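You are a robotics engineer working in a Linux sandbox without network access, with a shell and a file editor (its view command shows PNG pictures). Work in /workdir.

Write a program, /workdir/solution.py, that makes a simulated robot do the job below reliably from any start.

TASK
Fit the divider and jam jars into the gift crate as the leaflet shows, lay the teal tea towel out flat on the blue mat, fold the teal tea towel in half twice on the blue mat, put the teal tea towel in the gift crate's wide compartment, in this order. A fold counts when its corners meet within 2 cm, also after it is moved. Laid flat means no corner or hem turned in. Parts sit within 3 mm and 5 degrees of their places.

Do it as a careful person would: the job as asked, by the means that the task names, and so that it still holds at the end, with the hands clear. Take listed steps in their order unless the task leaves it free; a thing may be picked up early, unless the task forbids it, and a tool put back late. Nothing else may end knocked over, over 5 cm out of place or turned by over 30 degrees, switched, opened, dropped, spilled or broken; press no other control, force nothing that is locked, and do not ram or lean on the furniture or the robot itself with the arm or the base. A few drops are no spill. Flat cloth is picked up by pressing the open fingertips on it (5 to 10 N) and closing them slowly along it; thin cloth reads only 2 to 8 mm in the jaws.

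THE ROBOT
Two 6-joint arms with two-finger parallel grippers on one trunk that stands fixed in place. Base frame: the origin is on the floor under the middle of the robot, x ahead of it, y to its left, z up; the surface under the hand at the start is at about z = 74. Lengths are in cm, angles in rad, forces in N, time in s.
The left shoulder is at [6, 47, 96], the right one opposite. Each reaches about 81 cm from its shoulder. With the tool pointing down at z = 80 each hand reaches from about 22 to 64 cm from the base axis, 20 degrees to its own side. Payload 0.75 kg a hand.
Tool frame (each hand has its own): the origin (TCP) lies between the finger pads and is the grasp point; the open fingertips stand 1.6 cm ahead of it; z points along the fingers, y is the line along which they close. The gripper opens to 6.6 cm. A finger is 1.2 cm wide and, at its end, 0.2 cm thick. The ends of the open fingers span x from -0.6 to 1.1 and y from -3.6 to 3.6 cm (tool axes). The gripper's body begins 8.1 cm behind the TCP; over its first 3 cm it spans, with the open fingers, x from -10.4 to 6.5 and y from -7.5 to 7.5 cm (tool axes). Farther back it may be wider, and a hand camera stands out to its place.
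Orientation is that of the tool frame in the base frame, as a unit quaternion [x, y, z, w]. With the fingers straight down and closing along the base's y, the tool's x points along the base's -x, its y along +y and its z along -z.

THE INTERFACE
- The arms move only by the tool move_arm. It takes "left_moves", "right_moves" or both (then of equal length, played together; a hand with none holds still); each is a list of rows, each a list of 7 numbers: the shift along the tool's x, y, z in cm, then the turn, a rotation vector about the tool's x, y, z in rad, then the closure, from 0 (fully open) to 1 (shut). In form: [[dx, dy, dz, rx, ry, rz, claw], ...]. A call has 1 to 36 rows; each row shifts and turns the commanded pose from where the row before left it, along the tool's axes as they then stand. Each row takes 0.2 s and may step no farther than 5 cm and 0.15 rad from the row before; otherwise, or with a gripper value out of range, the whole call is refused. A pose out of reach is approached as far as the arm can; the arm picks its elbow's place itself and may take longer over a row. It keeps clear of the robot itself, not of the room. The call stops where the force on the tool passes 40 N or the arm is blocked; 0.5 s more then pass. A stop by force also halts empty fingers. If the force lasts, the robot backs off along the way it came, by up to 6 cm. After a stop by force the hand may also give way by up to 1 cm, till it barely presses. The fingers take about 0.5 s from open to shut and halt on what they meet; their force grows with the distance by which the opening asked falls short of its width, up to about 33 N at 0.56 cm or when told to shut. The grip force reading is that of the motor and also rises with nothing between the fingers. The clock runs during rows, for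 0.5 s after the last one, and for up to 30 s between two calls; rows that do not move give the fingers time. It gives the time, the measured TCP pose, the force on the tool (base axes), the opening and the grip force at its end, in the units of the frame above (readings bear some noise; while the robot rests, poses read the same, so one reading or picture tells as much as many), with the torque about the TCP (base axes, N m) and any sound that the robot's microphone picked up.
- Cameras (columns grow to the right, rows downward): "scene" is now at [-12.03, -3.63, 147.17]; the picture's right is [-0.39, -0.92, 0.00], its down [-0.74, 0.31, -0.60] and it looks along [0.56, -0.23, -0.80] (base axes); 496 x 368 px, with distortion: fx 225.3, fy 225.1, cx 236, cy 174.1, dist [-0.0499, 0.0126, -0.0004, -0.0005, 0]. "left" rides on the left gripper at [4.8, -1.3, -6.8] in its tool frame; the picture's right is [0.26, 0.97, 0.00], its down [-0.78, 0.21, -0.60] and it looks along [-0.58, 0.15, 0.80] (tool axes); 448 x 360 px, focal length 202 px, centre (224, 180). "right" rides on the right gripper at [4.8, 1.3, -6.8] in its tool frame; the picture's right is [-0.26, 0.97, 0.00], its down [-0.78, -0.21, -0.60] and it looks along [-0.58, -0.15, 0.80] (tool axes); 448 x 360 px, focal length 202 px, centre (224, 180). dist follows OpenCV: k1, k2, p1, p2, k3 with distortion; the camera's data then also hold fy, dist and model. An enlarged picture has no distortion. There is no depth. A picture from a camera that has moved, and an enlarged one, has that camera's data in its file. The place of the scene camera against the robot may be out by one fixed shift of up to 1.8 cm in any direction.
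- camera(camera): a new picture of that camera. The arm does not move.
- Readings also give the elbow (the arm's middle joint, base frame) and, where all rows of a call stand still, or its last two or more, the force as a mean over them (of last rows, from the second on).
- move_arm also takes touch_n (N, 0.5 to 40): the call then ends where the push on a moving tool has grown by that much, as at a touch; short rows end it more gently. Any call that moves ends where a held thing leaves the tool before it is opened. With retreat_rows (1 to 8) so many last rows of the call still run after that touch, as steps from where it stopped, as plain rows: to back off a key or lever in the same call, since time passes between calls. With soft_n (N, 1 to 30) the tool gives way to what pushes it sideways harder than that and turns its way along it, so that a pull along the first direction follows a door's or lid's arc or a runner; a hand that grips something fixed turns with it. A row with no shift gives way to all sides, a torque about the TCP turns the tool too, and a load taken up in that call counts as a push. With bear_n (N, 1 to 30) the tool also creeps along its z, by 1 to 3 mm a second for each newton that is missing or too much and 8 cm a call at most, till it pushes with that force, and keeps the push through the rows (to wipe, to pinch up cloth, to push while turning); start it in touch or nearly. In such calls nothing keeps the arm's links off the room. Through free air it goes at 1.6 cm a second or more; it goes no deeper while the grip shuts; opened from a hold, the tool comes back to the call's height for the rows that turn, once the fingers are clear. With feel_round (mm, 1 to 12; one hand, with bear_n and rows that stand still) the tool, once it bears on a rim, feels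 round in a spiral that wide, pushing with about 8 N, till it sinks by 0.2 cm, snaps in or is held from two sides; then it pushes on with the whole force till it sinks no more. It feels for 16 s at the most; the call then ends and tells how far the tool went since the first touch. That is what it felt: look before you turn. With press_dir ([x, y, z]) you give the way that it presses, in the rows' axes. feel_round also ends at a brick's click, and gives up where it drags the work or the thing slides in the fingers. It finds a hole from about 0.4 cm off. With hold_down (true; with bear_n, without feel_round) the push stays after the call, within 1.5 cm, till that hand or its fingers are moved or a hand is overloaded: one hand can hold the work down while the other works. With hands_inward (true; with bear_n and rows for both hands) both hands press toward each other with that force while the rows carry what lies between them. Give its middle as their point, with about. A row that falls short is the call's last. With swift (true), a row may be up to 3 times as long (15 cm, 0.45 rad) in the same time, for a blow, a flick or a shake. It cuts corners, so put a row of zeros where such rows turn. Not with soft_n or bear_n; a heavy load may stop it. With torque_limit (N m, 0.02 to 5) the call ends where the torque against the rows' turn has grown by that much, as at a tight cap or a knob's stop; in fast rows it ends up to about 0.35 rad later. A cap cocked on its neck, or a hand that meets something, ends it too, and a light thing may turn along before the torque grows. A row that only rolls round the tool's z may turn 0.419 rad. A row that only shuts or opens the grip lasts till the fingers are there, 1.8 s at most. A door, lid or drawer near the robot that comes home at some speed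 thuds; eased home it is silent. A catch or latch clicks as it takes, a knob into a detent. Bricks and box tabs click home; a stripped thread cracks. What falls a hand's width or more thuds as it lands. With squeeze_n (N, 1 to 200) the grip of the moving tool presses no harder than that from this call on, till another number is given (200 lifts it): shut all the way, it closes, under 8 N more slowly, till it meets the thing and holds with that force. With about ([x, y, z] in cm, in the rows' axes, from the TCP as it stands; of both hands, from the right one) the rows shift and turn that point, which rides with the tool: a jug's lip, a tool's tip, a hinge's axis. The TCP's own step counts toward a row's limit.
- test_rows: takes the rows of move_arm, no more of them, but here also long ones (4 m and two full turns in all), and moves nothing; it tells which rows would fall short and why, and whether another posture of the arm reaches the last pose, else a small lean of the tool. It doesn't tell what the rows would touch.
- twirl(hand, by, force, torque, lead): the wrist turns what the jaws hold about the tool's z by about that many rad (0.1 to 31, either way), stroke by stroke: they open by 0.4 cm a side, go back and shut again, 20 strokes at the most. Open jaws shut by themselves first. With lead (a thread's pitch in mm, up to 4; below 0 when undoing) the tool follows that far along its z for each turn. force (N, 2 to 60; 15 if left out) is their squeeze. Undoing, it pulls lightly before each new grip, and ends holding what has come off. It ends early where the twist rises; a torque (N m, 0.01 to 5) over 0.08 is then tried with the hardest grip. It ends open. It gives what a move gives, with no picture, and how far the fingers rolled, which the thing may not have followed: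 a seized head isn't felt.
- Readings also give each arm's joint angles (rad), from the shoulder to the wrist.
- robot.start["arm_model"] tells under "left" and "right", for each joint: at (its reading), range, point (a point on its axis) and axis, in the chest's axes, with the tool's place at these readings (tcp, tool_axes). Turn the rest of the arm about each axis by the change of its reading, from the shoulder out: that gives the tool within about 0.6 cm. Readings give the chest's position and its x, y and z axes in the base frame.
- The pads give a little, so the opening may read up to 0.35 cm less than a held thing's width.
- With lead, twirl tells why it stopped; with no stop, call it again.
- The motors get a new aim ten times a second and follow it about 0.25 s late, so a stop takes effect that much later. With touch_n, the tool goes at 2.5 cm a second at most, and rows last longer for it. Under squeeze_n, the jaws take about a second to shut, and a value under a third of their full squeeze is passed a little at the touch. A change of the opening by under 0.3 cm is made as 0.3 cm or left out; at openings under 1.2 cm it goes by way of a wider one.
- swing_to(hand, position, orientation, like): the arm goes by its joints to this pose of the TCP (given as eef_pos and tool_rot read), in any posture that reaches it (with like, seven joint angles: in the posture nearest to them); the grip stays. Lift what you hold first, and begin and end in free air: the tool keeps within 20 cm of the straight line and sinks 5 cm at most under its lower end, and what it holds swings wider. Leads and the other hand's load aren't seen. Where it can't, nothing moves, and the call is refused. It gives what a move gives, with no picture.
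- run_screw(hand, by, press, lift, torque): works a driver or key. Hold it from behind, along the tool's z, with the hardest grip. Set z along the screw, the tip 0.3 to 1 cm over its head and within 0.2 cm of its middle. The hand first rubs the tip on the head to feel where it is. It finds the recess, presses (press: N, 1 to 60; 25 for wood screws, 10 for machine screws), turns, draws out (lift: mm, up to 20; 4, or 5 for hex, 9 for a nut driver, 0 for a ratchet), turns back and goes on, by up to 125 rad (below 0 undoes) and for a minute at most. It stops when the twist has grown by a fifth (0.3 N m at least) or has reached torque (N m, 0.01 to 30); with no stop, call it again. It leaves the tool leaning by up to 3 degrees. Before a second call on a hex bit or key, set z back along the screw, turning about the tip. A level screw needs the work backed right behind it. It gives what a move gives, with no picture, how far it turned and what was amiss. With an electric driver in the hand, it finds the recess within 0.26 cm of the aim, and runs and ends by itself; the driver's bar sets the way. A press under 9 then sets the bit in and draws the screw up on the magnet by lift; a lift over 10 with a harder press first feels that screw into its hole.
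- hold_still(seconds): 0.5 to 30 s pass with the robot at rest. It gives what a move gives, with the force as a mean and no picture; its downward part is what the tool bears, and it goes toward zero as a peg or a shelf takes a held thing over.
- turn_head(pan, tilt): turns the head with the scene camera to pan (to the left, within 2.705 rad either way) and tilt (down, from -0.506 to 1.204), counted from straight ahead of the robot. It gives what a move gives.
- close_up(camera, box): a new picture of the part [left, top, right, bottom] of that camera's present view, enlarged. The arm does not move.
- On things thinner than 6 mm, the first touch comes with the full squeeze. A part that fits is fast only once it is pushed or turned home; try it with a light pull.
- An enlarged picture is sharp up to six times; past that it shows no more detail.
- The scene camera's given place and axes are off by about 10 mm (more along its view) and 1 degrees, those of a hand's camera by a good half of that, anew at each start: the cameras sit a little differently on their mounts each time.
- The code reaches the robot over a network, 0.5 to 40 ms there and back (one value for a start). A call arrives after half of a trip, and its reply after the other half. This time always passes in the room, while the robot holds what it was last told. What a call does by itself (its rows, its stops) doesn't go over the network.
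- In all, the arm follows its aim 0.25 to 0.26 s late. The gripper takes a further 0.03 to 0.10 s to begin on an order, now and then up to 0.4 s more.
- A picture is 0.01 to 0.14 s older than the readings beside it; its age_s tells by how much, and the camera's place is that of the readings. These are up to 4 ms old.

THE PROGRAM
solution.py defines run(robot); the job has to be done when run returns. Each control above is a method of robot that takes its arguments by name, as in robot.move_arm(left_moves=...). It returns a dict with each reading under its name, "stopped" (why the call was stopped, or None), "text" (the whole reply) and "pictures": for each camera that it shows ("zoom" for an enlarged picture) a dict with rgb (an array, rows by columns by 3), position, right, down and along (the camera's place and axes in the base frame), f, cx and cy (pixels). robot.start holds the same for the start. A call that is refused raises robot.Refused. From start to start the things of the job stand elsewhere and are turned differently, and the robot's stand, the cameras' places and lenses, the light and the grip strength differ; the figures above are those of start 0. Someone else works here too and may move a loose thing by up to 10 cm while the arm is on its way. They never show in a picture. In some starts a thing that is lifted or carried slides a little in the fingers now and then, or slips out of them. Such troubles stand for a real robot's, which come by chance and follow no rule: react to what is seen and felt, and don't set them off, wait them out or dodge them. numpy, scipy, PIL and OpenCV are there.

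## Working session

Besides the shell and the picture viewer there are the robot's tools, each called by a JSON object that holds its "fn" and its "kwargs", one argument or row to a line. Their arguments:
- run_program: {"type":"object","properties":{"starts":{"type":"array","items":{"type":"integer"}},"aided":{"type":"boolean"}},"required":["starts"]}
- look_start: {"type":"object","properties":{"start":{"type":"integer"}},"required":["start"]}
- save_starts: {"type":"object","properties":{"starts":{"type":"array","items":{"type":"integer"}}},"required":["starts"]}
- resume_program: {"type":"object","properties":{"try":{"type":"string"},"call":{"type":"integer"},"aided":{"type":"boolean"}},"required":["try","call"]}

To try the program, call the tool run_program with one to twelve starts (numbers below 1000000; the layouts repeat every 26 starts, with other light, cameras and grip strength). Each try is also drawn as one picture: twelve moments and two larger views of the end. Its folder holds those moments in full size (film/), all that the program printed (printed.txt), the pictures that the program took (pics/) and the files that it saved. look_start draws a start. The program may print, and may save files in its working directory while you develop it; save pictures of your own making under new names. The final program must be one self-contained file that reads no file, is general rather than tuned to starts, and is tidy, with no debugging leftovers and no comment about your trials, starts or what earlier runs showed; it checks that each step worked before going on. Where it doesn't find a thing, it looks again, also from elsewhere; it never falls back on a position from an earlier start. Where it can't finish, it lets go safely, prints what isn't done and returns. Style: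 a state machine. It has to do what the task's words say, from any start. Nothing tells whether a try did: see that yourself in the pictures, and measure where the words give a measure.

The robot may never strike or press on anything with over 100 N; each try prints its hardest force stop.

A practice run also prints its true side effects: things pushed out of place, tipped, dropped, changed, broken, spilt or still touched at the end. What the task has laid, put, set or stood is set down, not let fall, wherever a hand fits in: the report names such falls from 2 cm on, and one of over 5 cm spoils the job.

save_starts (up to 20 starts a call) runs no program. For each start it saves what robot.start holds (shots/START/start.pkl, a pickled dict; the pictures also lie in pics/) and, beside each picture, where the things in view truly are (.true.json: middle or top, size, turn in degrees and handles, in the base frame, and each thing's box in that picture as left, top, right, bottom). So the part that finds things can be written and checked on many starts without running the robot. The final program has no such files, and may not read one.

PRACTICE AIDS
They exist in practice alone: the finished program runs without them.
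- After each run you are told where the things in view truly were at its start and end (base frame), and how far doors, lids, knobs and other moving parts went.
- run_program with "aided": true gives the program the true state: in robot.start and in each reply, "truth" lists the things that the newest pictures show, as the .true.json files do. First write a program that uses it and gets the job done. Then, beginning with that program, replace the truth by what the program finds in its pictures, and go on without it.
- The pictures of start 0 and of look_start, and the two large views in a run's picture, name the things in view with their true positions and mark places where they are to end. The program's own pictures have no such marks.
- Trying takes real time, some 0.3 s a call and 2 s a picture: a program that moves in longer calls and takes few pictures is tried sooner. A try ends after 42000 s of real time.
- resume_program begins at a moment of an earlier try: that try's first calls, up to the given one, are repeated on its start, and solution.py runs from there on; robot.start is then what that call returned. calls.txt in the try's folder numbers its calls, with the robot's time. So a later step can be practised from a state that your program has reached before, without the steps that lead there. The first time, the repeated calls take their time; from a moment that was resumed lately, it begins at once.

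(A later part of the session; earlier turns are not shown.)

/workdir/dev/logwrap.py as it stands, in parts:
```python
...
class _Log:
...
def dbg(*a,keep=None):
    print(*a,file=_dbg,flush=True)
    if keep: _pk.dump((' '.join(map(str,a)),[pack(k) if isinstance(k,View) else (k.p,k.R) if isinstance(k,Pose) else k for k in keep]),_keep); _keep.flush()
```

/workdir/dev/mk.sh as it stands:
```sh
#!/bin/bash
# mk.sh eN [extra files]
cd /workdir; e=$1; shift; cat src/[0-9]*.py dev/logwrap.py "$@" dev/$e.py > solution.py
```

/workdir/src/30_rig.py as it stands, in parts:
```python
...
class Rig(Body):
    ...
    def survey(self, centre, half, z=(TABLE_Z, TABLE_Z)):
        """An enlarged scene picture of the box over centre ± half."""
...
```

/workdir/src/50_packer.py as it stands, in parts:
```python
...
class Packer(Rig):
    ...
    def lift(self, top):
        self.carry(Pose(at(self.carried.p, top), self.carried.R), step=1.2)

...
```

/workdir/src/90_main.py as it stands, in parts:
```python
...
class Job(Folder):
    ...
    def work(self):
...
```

{"fn": "resume_program", "kwargs": {
  "try": "271_start132",
  "call": 95,
  "aided": true
}}

```text
start 132: the program ran to its end; ended at 158 s after 2 calls; force stops 0; side effects: jc divider is still touched; picture: runs/274_start132/film.png
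truly, at the start (base frame, cm): crate divider middle [50.6, -40.5, 77.0], turned -5.0 degrees; strawberry jam jar middle [62.7, -37.0, 78.0], turned -5.0 degrees; quince jam jar middle [56.6, -32.2, 78.0], turned -5.0 degrees; gooseberry jam jar middle [62.0, -45.9, 78.0], turned -5.0 degrees; rhubarb jam jar middle [55.2, -49.7, 78.0], turned -5.0 degrees; blackberry jam jar middle [55.9, -40.9, 78.0], turned -5.0 degrees; teal tea towel middle [47.5, 28.4, 75.5], its own corners [[52.0, 10.7, 74.1], [66.6, 19.8, 74.1], [28.9, 34.3, 74.1], [33.5, 22.2, 74.1]], 37% lying open; blue mat top [45.0, 3.0, 74.0], turned -90.0 degrees; gift crate's wide compartment top [56.7, -41.0, 74.6], turned -5.0 degrees; gift crate middle [53.1, -40.7, 76.1], turned -5.0 degrees
truly, at the end (base frame, cm): crate divider middle [45.0, -40.6, 83.7], turned -5.0 degrees; strawberry jam jar middle [61.4, -37.1, 79.1], turned -4.0 degrees; quince jam jar middle [55.3, -32.4, 80.6], turned -4.0 degrees; gooseberry jam jar middle [60.8, -46.0, 79.1], turned -4.0 degrees; rhubarb jam jar middle [54.2, -49.9, 80.6], turned -4.0 degrees; blackberry jam jar middle [54.8, -41.1, 80.6], turned -4.0 degrees; teal tea towel middle [47.5, 28.4, 75.5], its own corners [[52.0, 10.7, 74.1], [66.6, 19.8, 74.1], [28.9, 34.3, 74.1], [33.5, 22.2, 74.1]], 37% lying open; blue mat top [45.0, 3.0, 74.0], turned -90.0 degrees; gift crate's wide compartment top [54.7, -41.1, 77.1], turned -4.0 degrees; gift crate middle [51.6, -40.9, 79.3], turned -4.0 degrees
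[45.18, -40.73, 86.01] [0.6, 0.2, -19.7] 1.29 None
{'name': 'crate divider', 'centre': [45.0, -40.6, 83.7], 'yaw': -5.0, 'tilt': 11, 'foot_top_z': [79.9, 87.5]}
{'name': 'gift crate', 'centre': [51.6, -40.9, 79.3], 'yaw': -4.0, 'tilt': 13, 'foot_top_z': [74.0, 84.6]}
```

{"fn": "resume_program", "kwargs": {
  "try": "271_start132",
  "call": 96,
  "aided": true
}}

```text
start 132: the program ran to its end; ended at 160 s after 2 calls; force stops 0; side effects: jc divider is still touched; picture: runs/275_start132/film.png
truly, at the start (base frame, cm): crate divider middle [50.6, -40.5, 77.0], turned -5.0 degrees; strawberry jam jar middle [62.7, -37.0, 78.0], turned -5.0 degrees; quince jam jar middle [56.6, -32.2, 78.0], turned -5.0 degrees; gooseberry jam jar middle [62.0, -45.9, 78.0], turned -5.0 degrees; rhubarb jam jar middle [55.2, -49.7, 78.0], turned -5.0 degrees; blackberry jam jar middle [55.9, -40.9, 78.0], turned -5.0 degrees; teal tea towel middle [47.5, 28.4, 75.5], its own corners [[52.0, 10.7, 74.1], [66.6, 19.8, 74.1], [28.9, 34.3, 74.1], [33.5, 22.2, 74.1]], 37% lying open; blue mat top [45.0, 3.0, 74.0], turned -90.0 degrees; gift crate's wide compartment top [56.7, -41.0, 74.6], turned -5.0 degrees; gift crate middle [53.1, -40.7, 76.1], turned -5.0 degrees
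truly, at the end (base frame, cm): crate divider middle [39.2, -39.1, 84.5], turned -5.0 degrees; strawberry jam jar middle [56.8, -35.7, 78.0], turned -3.0 degrees; quince jam jar middle [50.5, -31.0, 78.0], turned -3.0 degrees; gooseberry jam jar middle [56.2, -44.7, 78.0], turned -3.0 degrees; rhubarb jam jar middle [49.4, -48.7, 78.0], turned -3.0 degrees; blackberry jam jar middle [50.0, -39.8, 78.0], turned -3.0 degrees; teal tea towel middle [47.5, 28.4, 75.5], its own corners [[52.0, 10.7, 74.1], [66.6, 19.8, 74.1], [28.9, 34.3, 74.1], [33.5, 22.2, 74.1]], 37% lying open; blue mat top [45.0, 3.0, 74.0], turned -90.0 degrees; gift crate's wide compartment top [50.7, -39.8, 74.6], turned -4.0 degrees; gift crate middle [47.2, -39.6, 76.1], turned -4.0 degrees
[39.11, -39.57, 87.03] [13.2, 1.9, -3.3] 1.15 None
{'name': 'crate divider', 'centre': [39.2, -39.2, 84.5], 'yaw': -5.0, 'tilt': 20, 'foot_top_z': [77.7, 91.4]}
{'name': 'gift crate', 'centre': [47.2, -39.6, 76.1], 'yaw': -4.0, 'tilt': 0, 'foot_top_z': [74.0, 78.2]}
```

```bash
cd /workdir && cat > solution.py <<'E'
def run(robot):
    def show(tag):
        r = robot.close_up(camera="scene", box=[270, 100, 410, 204])
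        print(tag, [(t["centre"], t["tilt"], t["foot_top_z"]) for t in r["truth"] if t["name"] in ("crate divider", "gift crate")])
    def mv(tag, rows):
        r = robot.move_arm(right_moves=[list(x) + [1.0] for x in rows]); show(f"{tag} {r['right_eef_pos'][2]} {r['right_ft_force']}")
    show("start")
    mv("up", [[0, 0, -0.5, 0, 0, 0]] * 3)
    for k in range(2): mv("wait", [[0] * 6] * 8)
    for k in range(2): mv("yaw", [[0, 0, 0, 0, 0, s * 0.03] for s in (1, 1, -1, -1, -1, -1, 1, 1)])
    for k in range(2): mv("tilt", [[0, 0, 0, s * 0.06, 0, 0] for s in (1, 1, -1, -1, -1, -1, 1, 1)])
    for k in range(2): mv("pitch", [[0, 0, 0, 0, s * 0.06, 0] for s in (1, 1, -1, -1, -1, -1, 1, 1)])
E
```

```text
(no output)
```

{"fn": "resume_program", "kwargs": {
  "try": "271_start132",
  "call": 94,
  "aided": true
}}

```text
start 132: the program ran to its end; ended at 175 s after 19 calls; force stops 0; side effects: jc divider is still touched; picture: runs/276_start132/film.png
truly, at the start (base frame, cm): crate divider middle [50.6, -40.5, 77.0], turned -5.0 degrees; strawberry jam jar middle [62.7, -37.0, 78.0], turned -5.0 degrees; quince jam jar middle [56.6, -32.2, 78.0], turned -5.0 degrees; gooseberry jam jar middle [62.0, -45.9, 78.0], turned -5.0 degrees; rhubarb jam jar middle [55.2, -49.7, 78.0], turned -5.0 degrees; blackberry jam jar middle [55.9, -40.9, 78.0], turned -5.0 degrees; teal tea towel middle [47.5, 28.4, 75.5], its own corners [[52.0, 10.7, 74.1], [66.6, 19.8, 74.1], [28.9, 34.3, 74.1], [33.5, 22.2, 74.1]], 37% lying open; blue mat top [45.0, 3.0, 74.0], turned -90.0 degrees; gift crate's wide compartment top [56.7, -41.0, 74.6], turned -5.0 degrees; gift crate middle [53.1, -40.7, 76.1], turned -5.0 degrees
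truly, at the end (base frame, cm): crate divider middle [46.5, -40.4, 82.7], turned -6.0 degrees; strawberry jam jar middle [62.1, -37.1, 78.0], turned -4.0 degrees; quince jam jar middle [55.9, -32.4, 78.0], turned -4.0 degrees; gooseberry jam jar middle [61.5, -46.1, 78.0], turned -4.0 degrees; rhubarb jam jar middle [54.7, -49.9, 78.0], turned -4.0 degrees; blackberry jam jar middle [55.3, -41.1, 78.0], turned -4.0 degrees; teal tea towel middle [47.5, 28.4, 75.5], its own corners [[52.0, 10.7, 74.1], [66.6, 19.8, 74.1], [28.9, 34.3, 74.1], [33.5, 22.2, 74.1]], 37% lying open; blue mat top [45.0, 3.0, 74.0], turned -90.0 degrees; gift crate's wide compartment top [56.0, -41.2, 74.6], turned -4.0 degrees; gift crate middle [52.5, -41.0, 76.1], turned -4.0 degrees
start [([45.5, -40.5, 79.3], 6, [75.5, 83.1]), ([52.7, -40.9, 76.4], 1, [74.0, 78.8])]
up 83.62 [-4.1, 0.2, -10.1] [([45.6, -40.5, 81.4], 7, [77.4, 85.3]), ([52.5, -41.0, 76.1], 0, [74.0, 78.2])]
wait 83.64 [-3.0, 0.4, -9.8] [([45.6, -40.5, 81.4], 7, [77.4, 85.3]), ([52.5, -41.0, 76.1], 0, [74.0, 78.2])]
wait 83.64 [-3.5, -0.5, -9.7] [([45.6, -40.5, 81.4], 7, [77.4, 85.3]), ([52.5, -41.0, 76.1], 0, [74.0, 78.2])]
yaw 83.86 [0.8, 0.9, -7.8] [([45.7, -40.5, 81.6], 7, [77.6, 85.5]), ([52.5, -41.0, 76.1], 0, [74.0, 78.2])]
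yaw 83.87 [1.6, -0.4, -7.1] [([45.7, -40.6, 81.6], 7, [77.7, 85.5]), ([52.5, -41.0, 76.1], 0, [74.0, 78.2])]
tilt 85.29 [-13.7, -0.9, -0.1] [([46.2, -40.5, 83.0], 7, [79.0, 87.0]), ([52.5, -41.0, 76.1], 0, [74.0, 78.2])]
tilt 85.29 [-12.8, -2.0, -1.9] [([46.2, -40.5, 83.0], 7, [79.0, 87.0]), ([52.5, -41.0, 76.1], 0, [74.0, 78.2])]
pitch 84.96 [9.6, 2.8, 0.5] [([46.5, -40.5, 82.7], 7, [78.7, 86.6]), ([52.5, -41.0, 76.1], 0, [74.0, 78.2])]
pitch 85.0 [6.3, 2.1, 0.3] [([46.5, -40.4, 82.7], 7, [78.7, 86.7]), ([52.5, -41.0, 76.1], 0, [74.0, 78.2])]
```

```bash
cd /workdir && cat > solution.py <<'E'
def run(robot):
    def show(tag):
        r = robot.close_up(camera="scene", box=[270, 100, 410, 204])
        print(tag, [(t["centre"], t["tilt"], t["foot_top_z"]) for t in r["truth"] if t["name"] in ("crate divider", "gift crate")])
    def mv(tag, rows):
        r = robot.move_arm(right_moves=[list(x) + [1.0] for x in rows]); show(f"{tag} {r['right_eef_pos']} {r['right_ft_force']}")
    show("start %s %s" % (robot.start["right_eef_pos"], robot.start["right_tool_rot"]))
    if robot.start["right_eef_pos"][2] < 84: mv("up", [[0, 0, -1.1, 0, 0, 0]] * 4)
    for k in range(3): mv("wait", [[0] * 6] * 8)
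    for k in range(1): mv("yaw", [[0, 0, 0, 0, 0, s * 0.03] for s in (1, 1, -1, -1, -1, -1, 1, 1)])
    for k in range(1): mv("tilt", [[0, 0, 0, s * 0.06, 0, 0] for s in (1, 1, -1, -1, -1, -1, 1, 1)])
E
```

```text
(no output)
```

{"fn": "resume_program", "kwargs": {
  "try": "271_start132",
  "call": 94,
  "aided": true
}}

```text
start 132: the program ran to its end; ended at 168 s after 13 calls; force stops 0; side effects: jc divider is still touched; picture: runs/277_start132/film.png
truly, at the start (base frame, cm): crate divider middle [50.6, -40.5, 77.0], turned -5.0 degrees; strawberry jam jar middle [62.7, -37.0, 78.0], turned -5.0 degrees; quince jam jar middle [56.6, -32.2, 78.0], turned -5.0 degrees; gooseberry jam jar middle [62.0, -45.9, 78.0], turned -5.0 degrees; rhubarb jam jar middle [55.2, -49.7, 78.0], turned -5.0 degrees; blackberry jam jar middle [55.9, -40.9, 78.0], turned -5.0 degrees; teal tea towel middle [47.5, 28.4, 75.5], its own corners [[52.0, 10.7, 74.1], [66.6, 19.8, 74.1], [28.9, 34.3, 74.1], [33.5, 22.2, 74.1]], 37% lying open; blue mat top [45.0, 3.0, 74.0], turned -90.0 degrees; gift crate's wide compartment top [56.7, -41.0, 74.6], turned -5.0 degrees; gift crate middle [53.1, -40.7, 76.1], turned -5.0 degrees
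truly, at the end (base frame, cm): crate divider middle [46.1, -40.3, 85.7], turned -5.0 degrees; strawberry jam jar middle [61.8, -36.5, 78.0], turned -2.0 degrees; quince jam jar middle [55.6, -31.9, 78.0], turned -3.0 degrees; gooseberry jam jar middle [61.4, -45.5, 78.0], turned -3.0 degrees; rhubarb jam jar middle [54.6, -49.5, 78.0], turned -3.0 degrees; blackberry jam jar middle [55.1, -40.7, 78.0], turned -3.0 degrees; teal tea towel middle [47.5, 28.4, 75.5], its own corners [[52.0, 10.7, 74.1], [66.6, 19.8, 74.1], [28.9, 34.3, 74.1], [33.5, 22.2, 74.1]], 37% lying open; blue mat top [45.0, 3.0, 74.0], turned -90.0 degrees; gift crate middle [52.3, -40.5, 76.1], turned -3.0 degrees
start [45.47, -40.64, 81.54] [0.74, 0.673, 0.003, -0.005] [([45.5, -40.5, 79.3], 6, [75.5, 83.1]), ([52.7, -40.9, 76.4], 1, [74.0, 78.8])]
up [45.23, -40.8, 85.59] [0.1, 0.8, -19.4] [([45.1, -40.6, 83.3], 11, [79.5, 87.1]), ([51.7, -41.0, 79.1], 12, [74.0, 84.1])]
wait [45.62, -40.82, 86.73] [-1.3, 0.3, -8.4] [([45.7, -40.5, 84.2], 19, [77.7, 90.8]), ([52.3, -40.5, 76.1], 0, [74.0, 78.2])]
wait [45.62, -40.82, 86.73] [-1.0, -0.8, -8.7] [([45.7, -40.5, 84.2], 19, [77.7, 90.8]), ([52.3, -40.5, 76.1], 0, [74.0, 78.2])]
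wait [45.62, -40.82, 86.74] [-2.1, 0.2, -8.3] [([45.7, -40.5, 84.2], 19, [77.7, 90.8]), ([52.3, -40.5, 76.1], 0, [74.0, 78.2])]
yaw [45.66, -40.91, 86.75] [-1.2, -0.2, -6.9] [([45.8, -40.5, 84.3], 19, [77.7, 90.8]), ([52.3, -40.5, 76.1], 0, [74.0, 78.2])]
tilt [45.89, -40.71, 88.15] [-13.3, -2.1, -1.1] [([46.1, -40.3, 85.7], 19, [79.0, 92.3]), ([52.3, -40.5, 76.1], 0, [74.0, 78.2])]
```

{"fn": "resume_program", "kwargs": {
  "try": "271_start132",
  "call": 95,
  "aided": true
}}

```text
start 132: the program ran to its end; ended at 169 s after 11 calls; force stops 0; side effects: jc divider is still touched; picture: runs/278_start132/film.png
truly, at the start (base frame, cm): crate divider middle [50.6, -40.5, 77.0], turned -5.0 degrees; strawberry jam jar middle [62.7, -37.0, 78.0], turned -5.0 degrees; quince jam jar middle [56.6, -32.2, 78.0], turned -5.0 degrees; gooseberry jam jar middle [62.0, -45.9, 78.0], turned -5.0 degrees; rhubarb jam jar middle [55.2, -49.7, 78.0], turned -5.0 degrees; blackberry jam jar middle [55.9, -40.9, 78.0], turned -5.0 degrees; teal tea towel middle [47.5, 28.4, 75.5], its own corners [[52.0, 10.7, 74.1], [66.6, 19.8, 74.1], [28.9, 34.3, 74.1], [33.5, 22.2, 74.1]], 37% lying open; blue mat top [45.0, 3.0, 74.0], turned -90.0 degrees; gift crate's wide compartment top [56.7, -41.0, 74.6], turned -5.0 degrees; gift crate middle [53.1, -40.7, 76.1], turned -5.0 degrees
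truly, at the end (base frame, cm): crate divider middle [46.0, -40.2, 86.1], turned -5.0 degrees; strawberry jam jar middle [61.7, -36.4, 78.0], turned -3.0 degrees; quince jam jar middle [55.5, -31.8, 78.0], turned -3.0 degrees; gooseberry jam jar middle [61.2, -45.4, 78.0], turned -3.0 degrees; rhubarb jam jar middle [54.5, -49.4, 78.0], turned -2.0 degrees; blackberry jam jar middle [55.0, -40.6, 78.0], turned -3.0 degrees; teal tea towel middle [47.5, 28.4, 75.5], its own corners [[52.0, 10.7, 74.1], [66.6, 19.8, 74.1], [28.9, 34.3, 74.1], [33.5, 22.2, 74.1]], 37% lying open; blue mat top [45.0, 3.0, 74.0], turned -90.0 degrees; gift crate's wide compartment top [55.7, -40.6, 74.6], turned -3.0 degrees; gift crate middle [52.1, -40.4, 76.1], turned -3.0 degrees
start [45.18, -40.73, 86.01] [0.739, 0.674, -0.002, -0.009] [([45.0, -40.6, 83.7], 11, [79.9, 87.5]), ([51.6, -40.9, 79.3], 13, [74.0, 84.6])]
wait [45.55, -40.75, 87.14] [-1.4, -0.2, -8.7] [([45.7, -40.4, 84.7], 19, [78.0, 91.4]), ([52.1, -40.4, 76.1], 0, [74.0, 78.2])]
wait [45.55, -40.75, 87.14] [-1.3, 0.1, -8.3] [([45.7, -40.4, 84.7], 19, [78.0, 91.4]), ([52.1, -40.4, 76.1], 0, [74.0, 78.2])]
wait [45.55, -40.75, 87.14] [-1.7, 0.5, -8.0] [([45.7, -40.4, 84.7], 19, [78.0, 91.4]), ([52.1, -40.4, 76.1], 0, [74.0, 78.2])]
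yaw [45.61, -40.71, 87.21] [0.3, 0.3, -7.0] [([45.7, -40.4, 84.8], 19, [78.1, 91.5]), ([52.1, -40.4, 76.1], 0, [74.0, 78.2])]
tilt [45.82, -40.63, 88.55] [-14.4, -0.7, -1.3] [([46.0, -40.2, 86.1], 20, [79.3, 92.9]), ([52.1, -40.4, 76.1], 0, [74.0, 78.2])]
```

```bash
cd /workdir && cp tmp/solution_270.py solution.py && python3 - <<'E'
import glob,re
n=0;rows=[]
for f in sorted(glob.glob('/workdir/runs/2[0-9][0-9]_*/dbg.txt')):
    st=None;seq=[]
    for l in open(f):
        if l.startswith('STATE'): st=l.split()[1]
        if st=='place_divider' and l.startswith('crate'): seq.append(l.split()[1]+('N' if 'None' in l else ''))
    if seq:
        n+=1
        if len(seq)>2 or any('N' in s or float(s)<.72 for s in seq): print(f.split('/')[3],' '.join(seq))
print(n)
E
grep -h "crate is not where" runs/*/printed.txt | sort | uniq -c; grep -l "crate is not where" runs/*/printed.txt | tail -5; grep -h "not where it was" runs/2[0-9][0-9]*/printed.txt | sort | uniq -c; cat dev/res.py; cat dev/logwrap.py | head -60
```

```text
210_start14 0.97 0.99 1.00
210_start15 1.00 0.97 1.00
210_start2 0.95 1.00 0.62 0.58N 0.57N 0.55N 0.52N
211_start2 0.62
215_start35 1.00 1.00 1.00 1.00
215_start41 1.00 1.00 1.00 0.98 0.99 1.00 1.00 1.00
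230_start41 1.00 0.99 0.97
231_start2 0.96 0.96 0.97
231_start41 1.00 1.00 1.00 1.00 1.00 1.00 0.99 0.96
231_start7 1.00 1.00 1.00 1.00
232_start3 1.00 1.00 0.97 0.95 0.90 1.00 0.97 0.98
234_start7 0.99 0.98 0.96
235_start2 0.96 0.97 0.96
237_start12 0.99 0.99 0.99 0.95
237_start17 0.79 0.77 0.88 0.90
237_start20 1.00 1.00 1.00 0.97
237_start23 0.99 0.98 0.98 0.92
237_start5 0.99 1.00 1.00 0.97
237_start524 0.80 0.97 0.99 0.88
237_start9 1.00 0.99 1.00 0.96
238_start45 0.99 0.93 0.95
269_start88 0.97 0.96 0.95 0.95 0.99 0.99 0.86 0.89
269_start96 1.00 0.98 0.96 0.98
135
      1 place_jars: the crate is not where it was
runs/189_start23/printed.txt
      7 place_divider: the divider is not where it was
      6 place_jars: the pink jar is not where it was
      1 place_jars: the purple jar is not where it was
     11 place_jars: the red jar is not where it was
      1 spread: a corner of the towel is not where it was
def run(robot):
    A=open('/workdir/tmp/run').readline().split()[2:]
    g,g.first_state=last(robot,Job); g.visits=dict.fromkeys(STATES,0)
    g.smoothings=0; d={'untuck':2,'smooth':2,'spread':2,'first_fold':3,'second_fold':4,'put_away':5,'slide_back':5}
    if g.first_state in d: g.done,g.first_state=d[g.first_state],'check_towel'
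    elif not hasattr(g,'done'): g.done=0
    g.once='once' in A; g.halt='halt' in A; [exec(a,globals(),dict(g=g)) for a in A if '=' in a]; g.work()


import pickle as _pk, time as _tm
np.set_printoptions(precision=2, suppress=True, linewidth=170)
class _Log:
    def __init__(s, robot):
        s.r = robot; s.start = robot.start; s.Refused = robot.Refused; s.f = open('log.pkl', 'wb'); s.n = 0
        s.truth = robot.start.get('truth')
        _pk.dump(('start', {}, s.strip(robot.start), 0), s.f)
    def strip(s, r):
        r = dict(r); r['pictures'] = {c: {k: v for k, v in p.items() if k != 'rgb'} for c, p in r.get('pictures', {}).items()}; return r
    def __getattr__(s, name):
        def f(**k):
            t = _tm.time(); s.n += 1; r = getattr(s.r, name)(**k); s.truth = r.get('truth')
            _pk.dump((name, k, s.strip(r), _tm.time() - t), s.f); s.f.flush(); return r
        return f
    def thing(s, name):
        return min((t for t in s.truth or [] if name in t['name']), key=lambda t: len(t['name']), default=None)

def pack(v): return dict(rgb=v.rgb.astype(np.uint8),f=v.f,cx=v.centre[0],cy=v.centre[1],position=v.pose.p,right=v.pose.R[:,0],down=v.pose.R[:,1],along=v.pose.R[:,2],clear=v.clear>0)
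_dbg=open('dbg.txt','w'); _keep=open('keep.pkl','wb')
def dbg(*a,keep=None):
    print(*a,file=_dbg,flush=True)
    if keep: _pk.dump((' '.join(map(str,a)),[pack(k) if isinstance(k,View) else (k.p,k.R) if isinstance(k,Pose) else k for k in keep]),_keep); _keep.flush()
```

```bash
cd /workdir && cat > dev/fc.py <<'E'
class Stop(Exception): pass
class T(Job):
    def head(self):
        dbg('head', keep=(self.survey(self.crate.p[:2], (28, 28)), self.crate))
    def seat(self, force, lowest):
        raise Stop
    def carry(self, *places, step, free=True):
        super().carry(*places, step=step, free=free)
        if step == 1.0:
            self.head(); self.lift(CARRY_TOP); self.head(); raise Stop
def run(robot):
    try: T(_Log(robot)).work()
    except Stop: raise SystemExit
E
bash dev/mk.sh fc dev/tw.py; sed -i 's/except Stop: raise SystemExit/except Stop: raise RuntimeError("end of the test")/' solution.py; tail -3 solution.py
```

```text
def run(robot):
    try: T(_Log(robot)).work()
    except Stop: raise RuntimeError("end of the test")
```

{"fn": "run_program", "kwargs": {
  "starts": [0,1,2,6,9,13,15,21],
  "aided": true
}}

```text
start 0: the program crashed; ended at 91 s after 60 calls; force stops 0; side effects: jc divider is still touched; picture: runs/279_start0/film.png
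truly, at the start (base frame, cm): crate divider middle [51.5, -46.5, 77.0], turned 170.0 degrees; strawberry jam jar middle [39.1, -49.0, 78.0], turned 170.0 degrees; quince jam jar middle [44.8, -54.3, 78.0], turned 170.0 degrees; gooseberry jam jar middle [40.6, -40.1, 78.0], turned 170.0 degrees; rhubarb jam jar middle [47.7, -37.0, 78.0], turned 170.0 degrees; blackberry jam jar middle [46.2, -45.6, 78.0], turned 170.0 degrees; teal tea towel middle [45.3, 19.8, 75.5], its own corners [[56.1, 5.2, 74.1], [66.2, 19.0, 74.1], [25.9, 18.1, 74.1], [34.6, 8.8, 74.1]], 37% lying open; blue mat top [45.0, -7.0, 74.0], turned -90.0 degrees; gift crate's wide compartment top [45.5, -45.5, 74.6], turned 170.0 degrees; gift crate middle [49.0, -46.1, 76.1], turned 170.0 degrees
truly, at the end (base frame, cm): crate divider middle [56.1, -47.3, 87.0], turned 170.0 degrees; strawberry jam jar middle [39.1, -49.0, 78.0], turned 170.0 degrees; quince jam jar middle [44.8, -54.3, 78.0], turned 170.0 degrees; gooseberry jam jar middle [40.6, -40.1, 78.0], turned 170.0 degrees; rhubarb jam jar middle [47.7, -37.0, 78.0], turned 170.0 degrees; blackberry jam jar middle [46.2, -45.6, 78.0], turned 170.0 degrees; teal tea towel middle [45.3, 19.8, 75.5], its own corners [[56.1, 5.2, 74.1], [66.2, 19.0, 74.1], [25.9, 18.1, 74.1], [34.6, 8.8, 74.1]], 37% lying open; blue mat top [45.0, -7.0, 74.0], turned -90.0 degrees; gift crate's wide compartment top [45.5, -45.5, 74.6], turned 170.0 degrees; gift crate middle [49.0, -46.1, 76.1], turned 170.0 degrees; jam gift leaflet middle [78.0, -15.4, 87.3], turned -90.0 degrees
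Traceback (most recent call last):
  File "solution.py", line 2573, in run
    try: T(_Log(robot)).work()
         ~~~~~~~~~~~~~~~~~~~^^
  File "solution.py", line 2438, in work
    state, troubles = getattr(self, state)(), 0
                      ~~~~~~~~~~~~~~~~~~~~^^
  File "solution.py", line 2321, in place_divider
    self.fit_divider()
    ~~~~~~~~~~~~~~~~^^
  File "solution.py", line 1331, in fit_divider
    if not any(self.insert_divider(side) for side in (1, -1) * 2):
           ~~~^^^^^^^^^^^^^^^^^^^^^^^^^^^^^^^^^^^^^^^^^^^^^^^^^^^
  File "solution.py", line 1331, in <genexpr>
    if not any(self.insert_divider(side) for side in (1, -1) * 2):
               ~~~~~~~~~~~~~~~~~~~^^^^^^
  File "solution.py", line 1282, in insert_divider
    self.carry(divider_pose(0.75, -0.15 * side, 6.5, DIVIDER_TILT), step=1.0)
    ~~~~~~~~~~^^^^^^^^^^^^^^^^^^^^^^^^^^^^^^^^^^^^^^^^^^^^^^^^^^^^^^^^^^^^^^^
  File "solution.py", line 2571, in carry
    self.head(); self.lift(CARRY_TOP); self.head(); raise Stop
                                                    ^^^^^^^^^^
<run_path>.Stop

During handling of the above exception, another exception occurred:

Traceback (most recent call last):
  File "solution.py", line 2574, in run
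    except Stop: raise RuntimeError("end of the test")
                 ^^^^^^^^^^^^^^^^^^^^^^^^^^^^^^^^^^^^^
RuntimeError: end of the test

start 1: the program crashed; ended at 89 s after 60 calls; force stops 0; side effects: jc divider is still touched; picture: runs/279_start1/film.png
truly, at the start (base frame, cm): crate divider middle [37.8, -46.5, 77.0], turned -14.0 degrees; strawberry jam jar middle [50.3, -44.9, 78.0], turned -14.0 degrees; quince jam jar middle [45.0, -39.2, 78.0], turned -14.0 degrees; gooseberry jam jar middle [48.2, -53.7, 78.0], turned -14.0 degrees; rhubarb jam jar middle [40.8, -56.3, 78.0], turned -14.0 degrees; blackberry jam jar middle [42.9, -47.8, 78.0], turned -14.0 degrees; teal tea towel middle [44.0, 20.8, 75.5], its own corners [[54.7, 6.0, 74.1], [65.0, 19.7, 74.1], [24.6, 19.6, 74.1], [32.3, 9.9, 74.1]], 37% lying open; blue mat top [45.0, -7.0, 74.0], turned -90.0 degrees; gift crate's wide compartment top [43.7, -47.9, 74.6], turned -14.0 degrees; gift crate middle [40.2, -47.1, 76.1], turned -14.0 degrees
truly, at the end (base frame, cm): crate divider middle [33.0, -45.5, 87.1], turned -13.0 degrees; strawberry jam jar middle [50.3, -44.9, 78.0], turned -14.0 degrees; quince jam jar middle [45.0, -39.2, 78.0], turned -14.0 degrees; gooseberry jam jar middle [48.2, -53.7, 78.0], turned -14.0 degrees; rhubarb jam jar middle [40.8, -56.3, 78.0], turned -14.0 degrees; blackberry jam jar middle [43.0, -47.8, 78.0], turned -14.0 degrees; teal tea towel middle [44.0, 20.8, 75.5], its own corners [[54.7, 6.0, 74.1], [65.0, 19.7, 74.1], [24.6, 19.6, 74.1], [32.3, 9.9, 74.1]], 37% lying open; blue mat top [45.0, -7.0, 74.0], turned -90.0 degrees; gift crate's wide compartment top [43.7, -47.9, 74.6], turned -14.0 degrees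; gift crate middle [40.2, -47.1, 76.1], turned -14.0 degrees
Traceback (most recent call last):
  File "solution.py", line 2573, in run
    try: T(_Log(robot)).work()
         ~~~~~~~~~~~~~~~~~~~^^
  File "solution.py", line 2438, in work
    state, troubles = getattr(self, state)(), 0
                      ~~~~~~~~~~~~~~~~~~~~^^
  File "solution.py", line 2321, in place_divider
    self.fit_divider()
    ~~~~~~~~~~~~~~~~^^
  File "solution.py", line 1331, in fit_divider
    if not any(self.insert_divider(side) for side in (1, -1) * 2):
           ~~~^^^^^^^^^^^^^^^^^^^^^^^^^^^^^^^^^^^^^^^^^^^^^^^^^^^
  File "solution.py", line 1331, in <genexpr>
    if not any(self.insert_divider(side) for side in (1, -1) * 2):
               ~~~~~~~~~~~~~~~~~~~^^^^^^
  File "solution.py", line 1282, in insert_divider
    self.carry(divider_pose(0.75, -0.15 * side, 6.5, DIVIDER_TILT), step=1.0)
    ~~~~~~~~~~^^^^^^^^^^^^^^^^^^^^^^^^^^^^^^^^^^^^^^^^^^^^^^^^^^^^^^^^^^^^^^^
  File "solution.py", line 2571, in carry
    self.head(); self.lift(CARRY_TOP); self.head(); raise Stop
                                                    ^^^^^^^^^^
<run_path>.Stop

During handling of the above exception, another exception occurred:

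Traceback (most recent call last):
  File "solution.py", line 2574, in run
    except Stop: raise RuntimeError("end of the test")
                 ^^^^^^^^^^^^^^^^^^^^^^^^^^^^^^^^^^^^^
RuntimeError: end of the test

start 2: the program crashed; ended at 90 s after 60 calls; force stops 0; side effects: jc divider is still touched; picture: runs/279_start2/film.png
truly, at the start (base frame, cm): crate divider middle [50.6, -40.5, 77.0], turned -5.0 degrees; strawberry jam jar middle [62.7, -37.0, 78.0], turned -5.0 degrees; quince jam jar middle [56.6, -32.2, 78.0], turned -5.0 degrees; gooseberry jam jar middle [62.0, -45.9, 78.0], turned -5.0 degrees; rhubarb jam jar middle [55.2, -49.7, 78.0], turned -5.0 degrees; blackberry jam jar middle [55.9, -40.9, 78.0], turned -5.0 degrees; teal tea towel middle [47.5, 28.4, 75.5], its own corners [[52.0, 10.7, 74.1], [66.6, 19.8, 74.1], [28.9, 34.3, 74.1], [33.5, 22.2, 74.1]], 37% lying open; blue mat top [45.0, 3.0, 74.0], turned -90.0 degrees; gift crate's wide compartment top [56.7, -41.0, 74.6], turned -5.0 degrees; gift crate middle [53.1, -40.7, 76.1], turned -5.0 degrees
truly, at the end (base frame, cm): crate divider middle [45.9, -40.2, 86.8], turned -5.0 degrees; strawberry jam jar middle [62.7, -37.0, 78.0], turned -5.0 degrees; quince jam jar middle [56.6, -32.2, 78.0], turned -5.0 degrees; gooseberry jam jar middle [62.0, -45.9, 78.0], turned -5.0 degrees; rhubarb jam jar middle [55.2, -49.7, 78.0], turned -5.0 degrees; blackberry jam jar middle [55.9, -40.9, 78.0], turned -5.0 degrees; teal tea towel middle [47.5, 28.4, 75.5], its own corners [[52.0, 10.7, 74.1], [66.6, 19.8, 74.1], [28.9, 34.3, 74.1], [33.5, 22.2, 74.1]], 37% lying open; blue mat top [45.0, 3.0, 74.0], turned -90.0 degrees; gift crate's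 wide compartment top [56.7, -41.0, 74.6], turned -5.0 degrees; gift crate middle [53.1, -40.7, 76.1], turned -5.0 degrees
Traceback (most recent call last):
  File "solution.py", line 2573, in run
    try: T(_Log(robot)).work()
         ~~~~~~~~~~~~~~~~~~~^^
  File "solution.py", line 2438, in work
    state, troubles = getattr(self, state)(), 0
                      ~~~~~~~~~~~~~~~~~~~~^^
  File "solution.py", line 2321, in place_divider
    self.fit_divider()
    ~~~~~~~~~~~~~~~~^^
  File "solution.py", line 1331, in fit_divider
    if not any(self.insert_divider(side) for side in (1, -1) * 2):
           ~~~^^^^^^^^^^^^^^^^^^^^^^^^^^^^^^^^^^^^^^^^^^^^^^^^^^^
  File "solution.py", line 1331, in <genexpr>
    if not any(self.insert_divider(side) for side in (1, -1) * 2):
               ~~~~~~~~~~~~~~~~~~~^^^^^^
  File "solution.py", line 1282, in insert_divider
    self.carry(divider_pose(0.75, -0.15 * side, 6.5, DIVIDER_TILT), step=1.0)
    ~~~~~~~~~~^^^^^^^^^^^^^^^^^^^^^^^^^^^^^^^^^^^^^^^^^^^^^^^^^^^^^^^^^^^^^^^
  File "solution.py", line 2571, in carry
    self.head(); self.lift(CARRY_TOP); self.head(); raise Stop
                                                    ^^^^^^^^^^
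<run_path>.Stop

During handling of the above exception, another exception occurred:

Traceback (most recent call last):
  File "solution.py", line 2574, in run
    except Stop: raise RuntimeError("end of the test")
                 ^^^^^^^^^^^^^^^^^^^^^^^^^^^^^^^^^^^^^
RuntimeError: end of the test

start 6: the program crashed; ended at 87 s after 60 calls; force stops 0; side effects: jc divider is still touched; picture: runs/279_start6/film.png
truly, at the start (base frame, cm): crate divider middle [43.1, -50.1, 77.0], turned 58.0 degrees; strawberry jam jar middle [45.6, -37.7, 78.0], turned 58.0 degrees; quince jam jar middle [38.5, -40.9, 78.0], turned 58.0 degrees; gooseberry jam jar middle [53.2, -42.6, 78.0], turned 58.0 degrees; rhubarb jam jar middle [53.3, -50.4, 78.0], turned 58.0 degrees; blackberry jam jar middle [45.9, -45.6, 78.0], turned 58.0 degrees; teal tea towel middle [46.9, 21.2, 75.5], its own corners [[56.6, 5.7, 74.1], [67.7, 18.8, 74.1], [27.4, 21.1, 74.1], [35.4, 11.0, 74.1]], 37% lying open; blue mat top [45.0, -7.0, 74.0], turned -90.0 degrees; gift crate's wide compartment top [46.3, -45.0, 74.6], turned 58.0 degrees; gift crate middle [44.4, -48.0, 76.1], turned 58.0 degrees
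truly, at the end (base frame, cm): crate divider middle [40.7, -54.4, 86.8], turned 58.0 degrees; strawberry jam jar middle [45.6, -37.7, 78.0], turned 57.0 degrees; quince jam jar middle [38.5, -40.9, 78.0], turned 57.0 degrees; gooseberry jam jar middle [53.2, -42.6, 78.0], turned 57.0 degrees; rhubarb jam jar middle [53.3, -50.4, 78.0], turned 57.0 degrees; blackberry jam jar middle [45.9, -45.6, 78.0], turned 58.0 degrees; teal tea towel middle [46.9, 21.2, 75.5], its own corners [[56.6, 5.7, 74.1], [67.7, 18.8, 74.1], [27.4, 21.1, 74.1], [35.4, 11.0, 74.1]], 37% lying open; blue mat top [45.0, -7.0, 74.0], turned -90.0 degrees; gift crate's wide compartment top [46.3, -45.0, 74.6], turned 57.0 degrees; gift crate middle [44.4, -48.0, 76.1], turned 57.0 degrees
Traceback (most recent call last):
  File "solution.py", line 2573, in run
    try: T(_Log(robot)).work()
         ~~~~~~~~~~~~~~~~~~~^^
  File "solution.py", line 2438, in work
    state, troubles = getattr(self, state)(), 0
                      ~~~~~~~~~~~~~~~~~~~~^^
  File "solution.py", line 2321, in place_divider
    self.fit_divider()
    ~~~~~~~~~~~~~~~~^^
  File "solution.py", line 1331, in fit_divider
    if not any(self.insert_divider(side) for side in (1, -1) * 2):
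           ~~~^^^^^^^^^^^^^^^^^^^^^^^^^^^^^^^^^^^^^^^^^^^^^^^^^^^
  File "solution.py", line 1331, in <genexpr>
    if not any(self.insert_divider(side) for side in (1, -1) * 2):
               ~~~~~~~~~~~~~~~~~~~^^^^^^
  File "solution.py", line 1282, in insert_divider
    self.carry(divider_pose(0.75, -0.15 * side, 6.5, DIVIDER_TILT), step=1.0)
    ~~~~~~~~~~^^^^^^^^^^^^^^^^^^^^^^^^^^^^^^^^^^^^^^^^^^^^^^^^^^^^^^^^^^^^^^^
  File "solution.py", line 2571, in carry
    self.head(); self.lift(CARRY_TOP); self.head(); raise Stop
                                                    ^^^^^^^^^^
<run_path>.Stop

During handling of the above exception, another exception occurred:

Traceback (most recent call last):
  File "solution.py", line 2574, in run
    except Stop: raise RuntimeError("end of the test")
                 ^^^^^^^^^^^^^^^^^^^^^^^^^^^^^^^^^^^^^
RuntimeError: end of the test

start 9: the program crashed; ended at 89 s after 60 calls; force stops 0; side effects: jc divider is still touched; picture: runs/279_start9/film.png
truly, at the start (base frame, cm): crate divider middle [49.2, -46.9, 77.0], turned 24.0 degrees; strawberry jam jar middle [58.2, -38.0, 78.0], turned 24.0 degrees; quince jam jar middle [50.5, -36.7, 78.0], turned 24.0 degrees; gooseberry jam jar middle [61.8, -46.2, 78.0], turned 24.0 degrees; rhubarb jam jar middle [57.6, -52.8, 78.0], turned 24.0 degrees; blackberry jam jar middle [54.1, -44.8, 78.0], turned 24.0 degrees; teal tea towel middle [41.4, 19.9, 75.4], its own corners [[53.7, 6.3, 74.1], [62.3, 21.1, 74.1], [22.2, 16.3, 74.1], [31.5, 7.5, 74.1]], 37% lying open; blue mat top [45.0, -7.0, 74.0], turned -90.0 degrees; gift crate's wide compartment top [54.8, -44.5, 74.6], turned 24.0 degrees; gift crate middle [51.5, -45.9, 76.1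], turned 24.0 degrees
truly, at the end (base frame, cm): crate divider middle [44.7, -49.0, 87.0], turned 23.0 degrees; strawberry jam jar middle [58.2, -38.0, 78.0], turned 24.0 degrees; quince jam jar middle [50.5, -36.7, 78.0], turned 24.0 degrees; gooseberry jam jar middle [61.8, -46.2, 78.0], turned 24.0 degrees; rhubarb jam jar middle [57.6, -52.8, 78.0], turned 24.0 degrees; blackberry jam jar middle [54.1, -44.7, 78.0], turned 24.0 degrees; teal tea towel middle [41.4, 19.9, 75.4], its own corners [[53.7, 6.3, 74.1], [62.3, 21.1, 74.1], [22.2, 16.3, 74.1], [31.5, 7.5, 74.1]], 37% lying open; blue mat top [45.0, -7.0, 74.0], turned -90.0 degrees; gift crate's wide compartment top [54.8, -44.5, 74.6], turned 24.0 degrees; gift crate middle [51.5, -45.9, 76.1], turned 24.0 degrees; jam gift leaflet middle [83.7, -27.0, 87.3], turned -93.0 degrees
Traceback (most recent call last):
  File "solution.py", line 2573, in run
    try: T(_Log(robot)).work()
         ~~~~~~~~~~~~~~~~~~~^^
  File "solution.py", line 2438, in work
    state, troubles = getattr(self, state)(), 0
                      ~~~~~~~~~~~~~~~~~~~~^^
  File "solution.py", line 2321, in place_divider
    self.fit_divider()
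    ~~~~~~~~~~~~~~~~^^
  File "solution.py", line 1331, in fit_divider
    if not any(self.insert_divider(side) for side in (1, -1) * 2):
           ~~~^^^^^^^^^^^^^^^^^^^^^^^^^^^^^^^^^^^^^^^^^^^^^^^^^^^
  File "solution.py", line 1331, in <genexpr>
    if not any(self.insert_divider(side) for side in (1, -1) * 2):
               ~~~~~~~~~~~~~~~~~~~^^^^^^
  File "solution.py", line 1282, in insert_divider
    self.carry(divider_pose(0.75, -0.15 * side, 6.5, DIVIDER_TILT), step=1.0)
    ~~~~~~~~~~^^^^^^^^^^^^^^^^^^^^^^^^^^^^^^^^^^^^^^^^^^^^^^^^^^^^^^^^^^^^^^^
  File "solution.py", line 2571, in carry
    self.head(); self.lift(CARRY_TOP); self.head(); raise Stop
                                                    ^^^^^^^^^^
<run_path>.Stop

During handling of the above exception, another exception occurred:

Traceback (most recent call last):
  File "solution.py", line 2574, in run
    except Stop: raise RuntimeError("end of the test")
                 ^^^^^^^^^^^^^^^^^^^^^^^^^^^^^^^^^^^^^
RuntimeError: end of the test

start 13: the program crashed; ended at 91 s after 60 calls; force stops 0; side effects: jc divider is still touched; picture: runs/279_start13/film.png
truly, at the start (base frame, cm): crate divider middle [54.7, -46.2, 77.0], turned -107.0 degrees; strawberry jam jar middle [55.6, -58.8, 78.0], turned -107.0 degrees; quince jam jar middle [61.6, -53.9, 78.0], turned -107.0 degrees; gooseberry jam jar middle [47.0, -56.2, 78.0], turned -107.0 degrees; rhubarb jam jar middle [44.8, -48.7, 78.0], turned -107.0 degrees; blackberry jam jar middle [53.2, -51.3, 78.0], turned -107.0 degrees; teal tea towel middle [46.6, 18.7, 75.5], its own corners [[54.0, 2.1, 74.1], [66.9, 13.4, 74.1], [27.3, 21.6, 74.1], [33.4, 10.0, 74.1]], 37% lying open; blue mat top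 [45.0, -7.0, 74.0], turned -90.0 degrees; gift crate's wide compartment top [53.0, -52.0, 74.6], turned -107.0 degrees; gift crate middle [54.0, -48.6, 76.1], turned -107.0 degrees
truly, at the end (base frame, cm): crate divider middle [56.1, -41.7, 86.7], turned -106.0 degrees; strawberry jam jar middle [55.6, -58.8, 78.0], turned -107.0 degrees; quince jam jar middle [61.6, -53.9, 78.0], turned -107.0 degrees; gooseberry jam jar middle [47.0, -56.2, 78.0], turned -107.0 degrees; rhubarb jam jar middle [44.8, -48.7, 78.0], turned -107.0 degrees; blackberry jam jar middle [53.2, -51.3, 78.0], turned -107.0 degrees; teal tea towel middle [46.6, 18.7, 75.5], its own corners [[54.0, 2.1, 74.1], [66.9, 13.4, 74.1], [27.3, 21.6, 74.1], [33.4, 10.0, 74.1]], 37% lying open; blue mat top [45.0, -7.0, 74.0], turned -90.0 degrees; gift crate's wide compartment top [53.0, -52.0, 74.6], turned -107.0 degrees; gift crate middle [54.0, -48.6, 76.1], turned -107.0 degrees; jam gift leaflet middle [84.2, -24.2, 87.3], turned -89.0 degrees
Traceback (most recent call last):
  File "solution.py", line 2573, in run
    try: T(_Log(robot)).work()
         ~~~~~~~~~~~~~~~~~~~^^
  File "solution.py", line 2438, in work
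    state, troubles = getattr(self, state)(), 0
                      ~~~~~~~~~~~~~~~~~~~~^^
  File "solution.py", line 2321, in place_divider
    self.fit_divider()
    ~~~~~~~~~~~~~~~~^^
  File "solution.py", line 1331, in fit_divider
    if not any(self.insert_divider(side) for side in (1, -1) * 2):
           ~~~^^^^^^^^^^^^^^^^^^^^^^^^^^^^^^^^^^^^^^^^^^^^^^^^^^^
  File "solution.py", line 1331, in <genexpr>
    if not any(self.insert_divider(side) for side in (1, -1) * 2):
               ~~~~~~~~~~~~~~~~~~~^^^^^^
  File "solution.py", line 1282, in insert_divider
    self.carry(divider_pose(0.75, -0.15 * side, 6.5, DIVIDER_TILT), step=1.0)
    ~~~~~~~~~~^^^^^^^^^^^^^^^^^^^^^^^^^^^^^^^^^^^^^^^^^^^^^^^^^^^^^^^^^^^^^^^
  File "solution.py", line 2571, in carry
    self.head(); self.lift(CARRY_TOP); self.head(); raise Stop
                                                    ^^^^^^^^^^
<run_path>.Stop

During handling of the above exception, another exception occurred:

Traceback (most recent call last):
  File "solution.py", line 2574, in run
    except Stop: raise RuntimeError("end of the test")
                 ^^^^^^^^^^^^^^^^^^^^^^^^^^^^^^^^^^^^^
RuntimeError: end of the test

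start 15: the program crashed; ended at 90 s after 60 calls; force stops 0; side effects: jc divider is still touched; picture: runs/279_start15/film.png
truly, at the start (base frame, cm): crate divider middle [51.0, -53.6, 77.0], turned 111.0 degrees; strawberry jam jar middle [42.5, -44.3, 78.0], turned 111.0 degrees; quince jam jar middle [40.9, -51.9, 78.0], turned 111.0 degrees; gooseberry jam jar middle [50.9, -41.0, 78.0], turned 111.0 degrees; rhubarb jam jar middle [57.3, -45.5, 78.0], turned 111.0 degrees; blackberry jam jar middle [49.1, -48.7, 78.0], turned 111.0 degrees; teal tea towel middle [47.2, 18.5, 75.5], its own corners [[54.6, 1.9, 74.1], [67.5, 13.2, 74.1], [27.9, 21.2, 74.1], [34.3, 10.1, 74.1]], 37% lying open; blue mat top [45.0, -7.0, 74.0], turned -90.0 degrees; gift crate's wide compartment top [48.8, -48.0, 74.6], turned 111.0 degrees; gift crate middle [50.1, -51.3, 76.1], turned 111.0 degrees
truly, at the end (base frame, cm): crate divider middle [52.9, -57.9, 86.8], turned 111.0 degrees; strawberry jam jar middle [42.5, -44.3, 78.0], turned 111.0 degrees; quince jam jar middle [40.9, -51.9, 78.0], turned 111.0 degrees; gooseberry jam jar middle [50.9, -41.0, 78.0], turned 111.0 degrees; rhubarb jam jar middle [57.3, -45.5, 78.0], turned 111.0 degrees; blackberry jam jar middle [49.1, -48.7, 78.0], turned 111.0 degrees; teal tea towel middle [47.2, 18.5, 75.5], its own corners [[54.6, 1.9, 74.1], [67.5, 13.2, 74.1], [27.9, 21.2, 74.1], [34.3, 10.1, 74.1]], 37% lying open; blue mat top [45.0, -7.0, 74.0], turned -90.0 degrees; gift crate's wide compartment top [48.8, -48.0, 74.6], turned 111.0 degrees; gift crate middle [50.1, -51.3, 76.1], turned 111.0 degrees
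Traceback (most recent call last):
  File "solution.py", line 2573, in run
    try: T(_Log(robot)).work()
         ~~~~~~~~~~~~~~~~~~~^^
  File "solution.py", line 2438, in work
    state, troubles = getattr(self, state)(), 0
                      ~~~~~~~~~~~~~~~~~~~~^^
  File "solution.py", line 2321, in place_divider
    self.fit_divider()
    ~~~~~~~~~~~~~~~~^^
  File "solution.py", line 1331, in fit_divider
    if not any(self.insert_divider(side) for side in (1, -1) * 2):
           ~~~^^^^^^^^^^^^^^^^^^^^^^^^^^^^^^^^^^^^^^^^^^^^^^^^^^^
  File "solution.py", line 1331, in <genexpr>
    if not any(self.insert_divider(side) for side in (1, -1) * 2):
               ~~~~~~~~~~~~~~~~~~~^^^^^^
  File "solution.py", line 1282, in insert_divider
    self.carry(divider_pose(0.75, -0.15 * side, 6.5, DIVIDER_TILT), step=1.0)
    ~~~~~~~~~~^^^^^^^^^^^^^^^^^^^^^^^^^^^^^^^^^^^^^^^^^^^^^^^^^^^^^^^^^^^^^^^
  File "solution.py", line 2571, in carry
    self.head(); self.lift(CARRY_TOP); self.head(); raise Stop
                                                    ^^^^^^^^^^
<run_path>.Stop

During handling of the above exception, another exception occurred:

Traceback (most recent call last):
  File "solution.py", line 2574, in run
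    except Stop: raise RuntimeError("end of the test")
                 ^^^^^^^^^^^^^^^^^^^^^^^^^^^^^^^^^^^^^
RuntimeError: end of the test

start 21: the program crashed; ended at 90 s after 60 calls; force stops 0; side effects: jc divider is still touched; picture: runs/279_start21/film.png
truly, at the start (base frame, cm): crate divider middle [43.0, -38.0, 77.0], turned -90.0 degrees; strawberry jam jar middle [47.5, -49.8, 78.0], turned -90.0 degrees; quince jam jar middle [51.8, -43.3, 78.0], turned -90.0 degrees; gooseberry jam jar middle [38.5, -49.8, 78.0], turned -90.0 degrees; rhubarb jam jar middle [34.2, -43.3, 78.0], turned -90.0 degrees; blackberry jam jar middle [43.0, -43.3, 78.0], turned -90.0 degrees; teal tea towel middle [45.4, 29.4, 75.5], its own corners [[58.3, 16.5, 74.1], [66.2, 31.7, 74.1], [26.4, 24.9, 74.1], [36.3, 16.7, 74.1]], 37% lying open; blue mat top [45.0, 3.0, 74.0], turned -90.0 degrees; gift crate's wide compartment top [43.0, -44.1, 74.6], turned -90.0 degrees; gift crate middle [43.0, -40.5, 76.1], turned -90.0 degrees
truly, at the end (base frame, cm): crate divider middle [42.8, -33.3, 87.0], turned -89.0 degrees; strawberry jam jar middle [47.5, -49.8, 78.0], turned -90.0 degrees; quince jam jar middle [51.8, -43.3, 78.0], turned -90.0 degrees; gooseberry jam jar middle [38.5, -49.8, 78.0], turned -90.0 degrees; rhubarb jam jar middle [34.2, -43.3, 78.0], turned -90.0 degrees; blackberry jam jar middle [43.0, -43.3, 78.0], turned -90.0 degrees; teal tea towel middle [45.4, 29.4, 75.5], its own corners [[58.3, 16.5, 74.1], [66.2, 31.7, 74.1], [26.4, 24.9, 74.1], [36.3, 16.7, 74.1]], 37% lying open; blue mat top [45.0, 3.0, 74.0], turned -90.0 degrees; gift crate's wide compartment top [43.0, -44.1, 74.6], turned -90.0 degrees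; gift crate middle [43.0, -40.5, 76.1], turned -90.0 degrees; jam gift leaflet middle [77.1, -16.8, 87.3], turned -77.0 degrees
Traceback (most recent call last):
  File "solution.py", line 2573, in run
    try: T(_Log(robot)).work()
         ~~~~~~~~~~~~~~~~~~~^^
  File "solution.py", line 2438, in work
    state, troubles = getattr(self, state)(), 0
                      ~~~~~~~~~~~~~~~~~~~~^^
  File "solution.py", line 2321, in place_divider
    self.fit_divider()
    ~~~~~~~~~~~~~~~~^^
  File "solution.py", line 1331, in fit_divider
    if not any(self.insert_divider(side) for side in (1, -1) * 2):
           ~~~^^^^^^^^^^^^^^^^^^^^^^^^^^^^^^^^^^^^^^^^^^^^^^^^^^^
  File "solution.py", line 1331, in <genexpr>
    if not any(self.insert_divider(side) for side in (1, -1) * 2):
               ~~~~~~~~~~~~~~~~~~~^^^^^^
  File "solution.py", line 1282, in insert_divider
    self.carry(divider_pose(0.75, -0.15 * side, 6.5, DIVIDER_TILT), step=1.0)
    ~~~~~~~~~~^^^^^^^^^^^^^^^^^^^^^^^^^^^^^^^^^^^^^^^^^^^^^^^^^^^^^^^^^^^^^^^
  File "solution.py", line 2571, in carry
    self.head(); self.lift(CARRY_TOP); self.head(); raise Stop
                                                    ^^^^^^^^^^
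<run_path>.Stop

During handling of the above exception, another exception occurred:

Traceback (most recent call last):
  File "solution.py", line 2574, in run
    except Stop: raise RuntimeError("end of the test")
                 ^^^^^^^^^^^^^^^^^^^^^^^^^^^^^^^^^^^^^
RuntimeError: end of the test
```

```bash
cd /workdir && cp tmp/solution_270.py solution.py; ls runs | tail -8
```

```text
279_start0
279_start1
279_start13
279_start15
279_start2
279_start21
279_start6
279_start9
```

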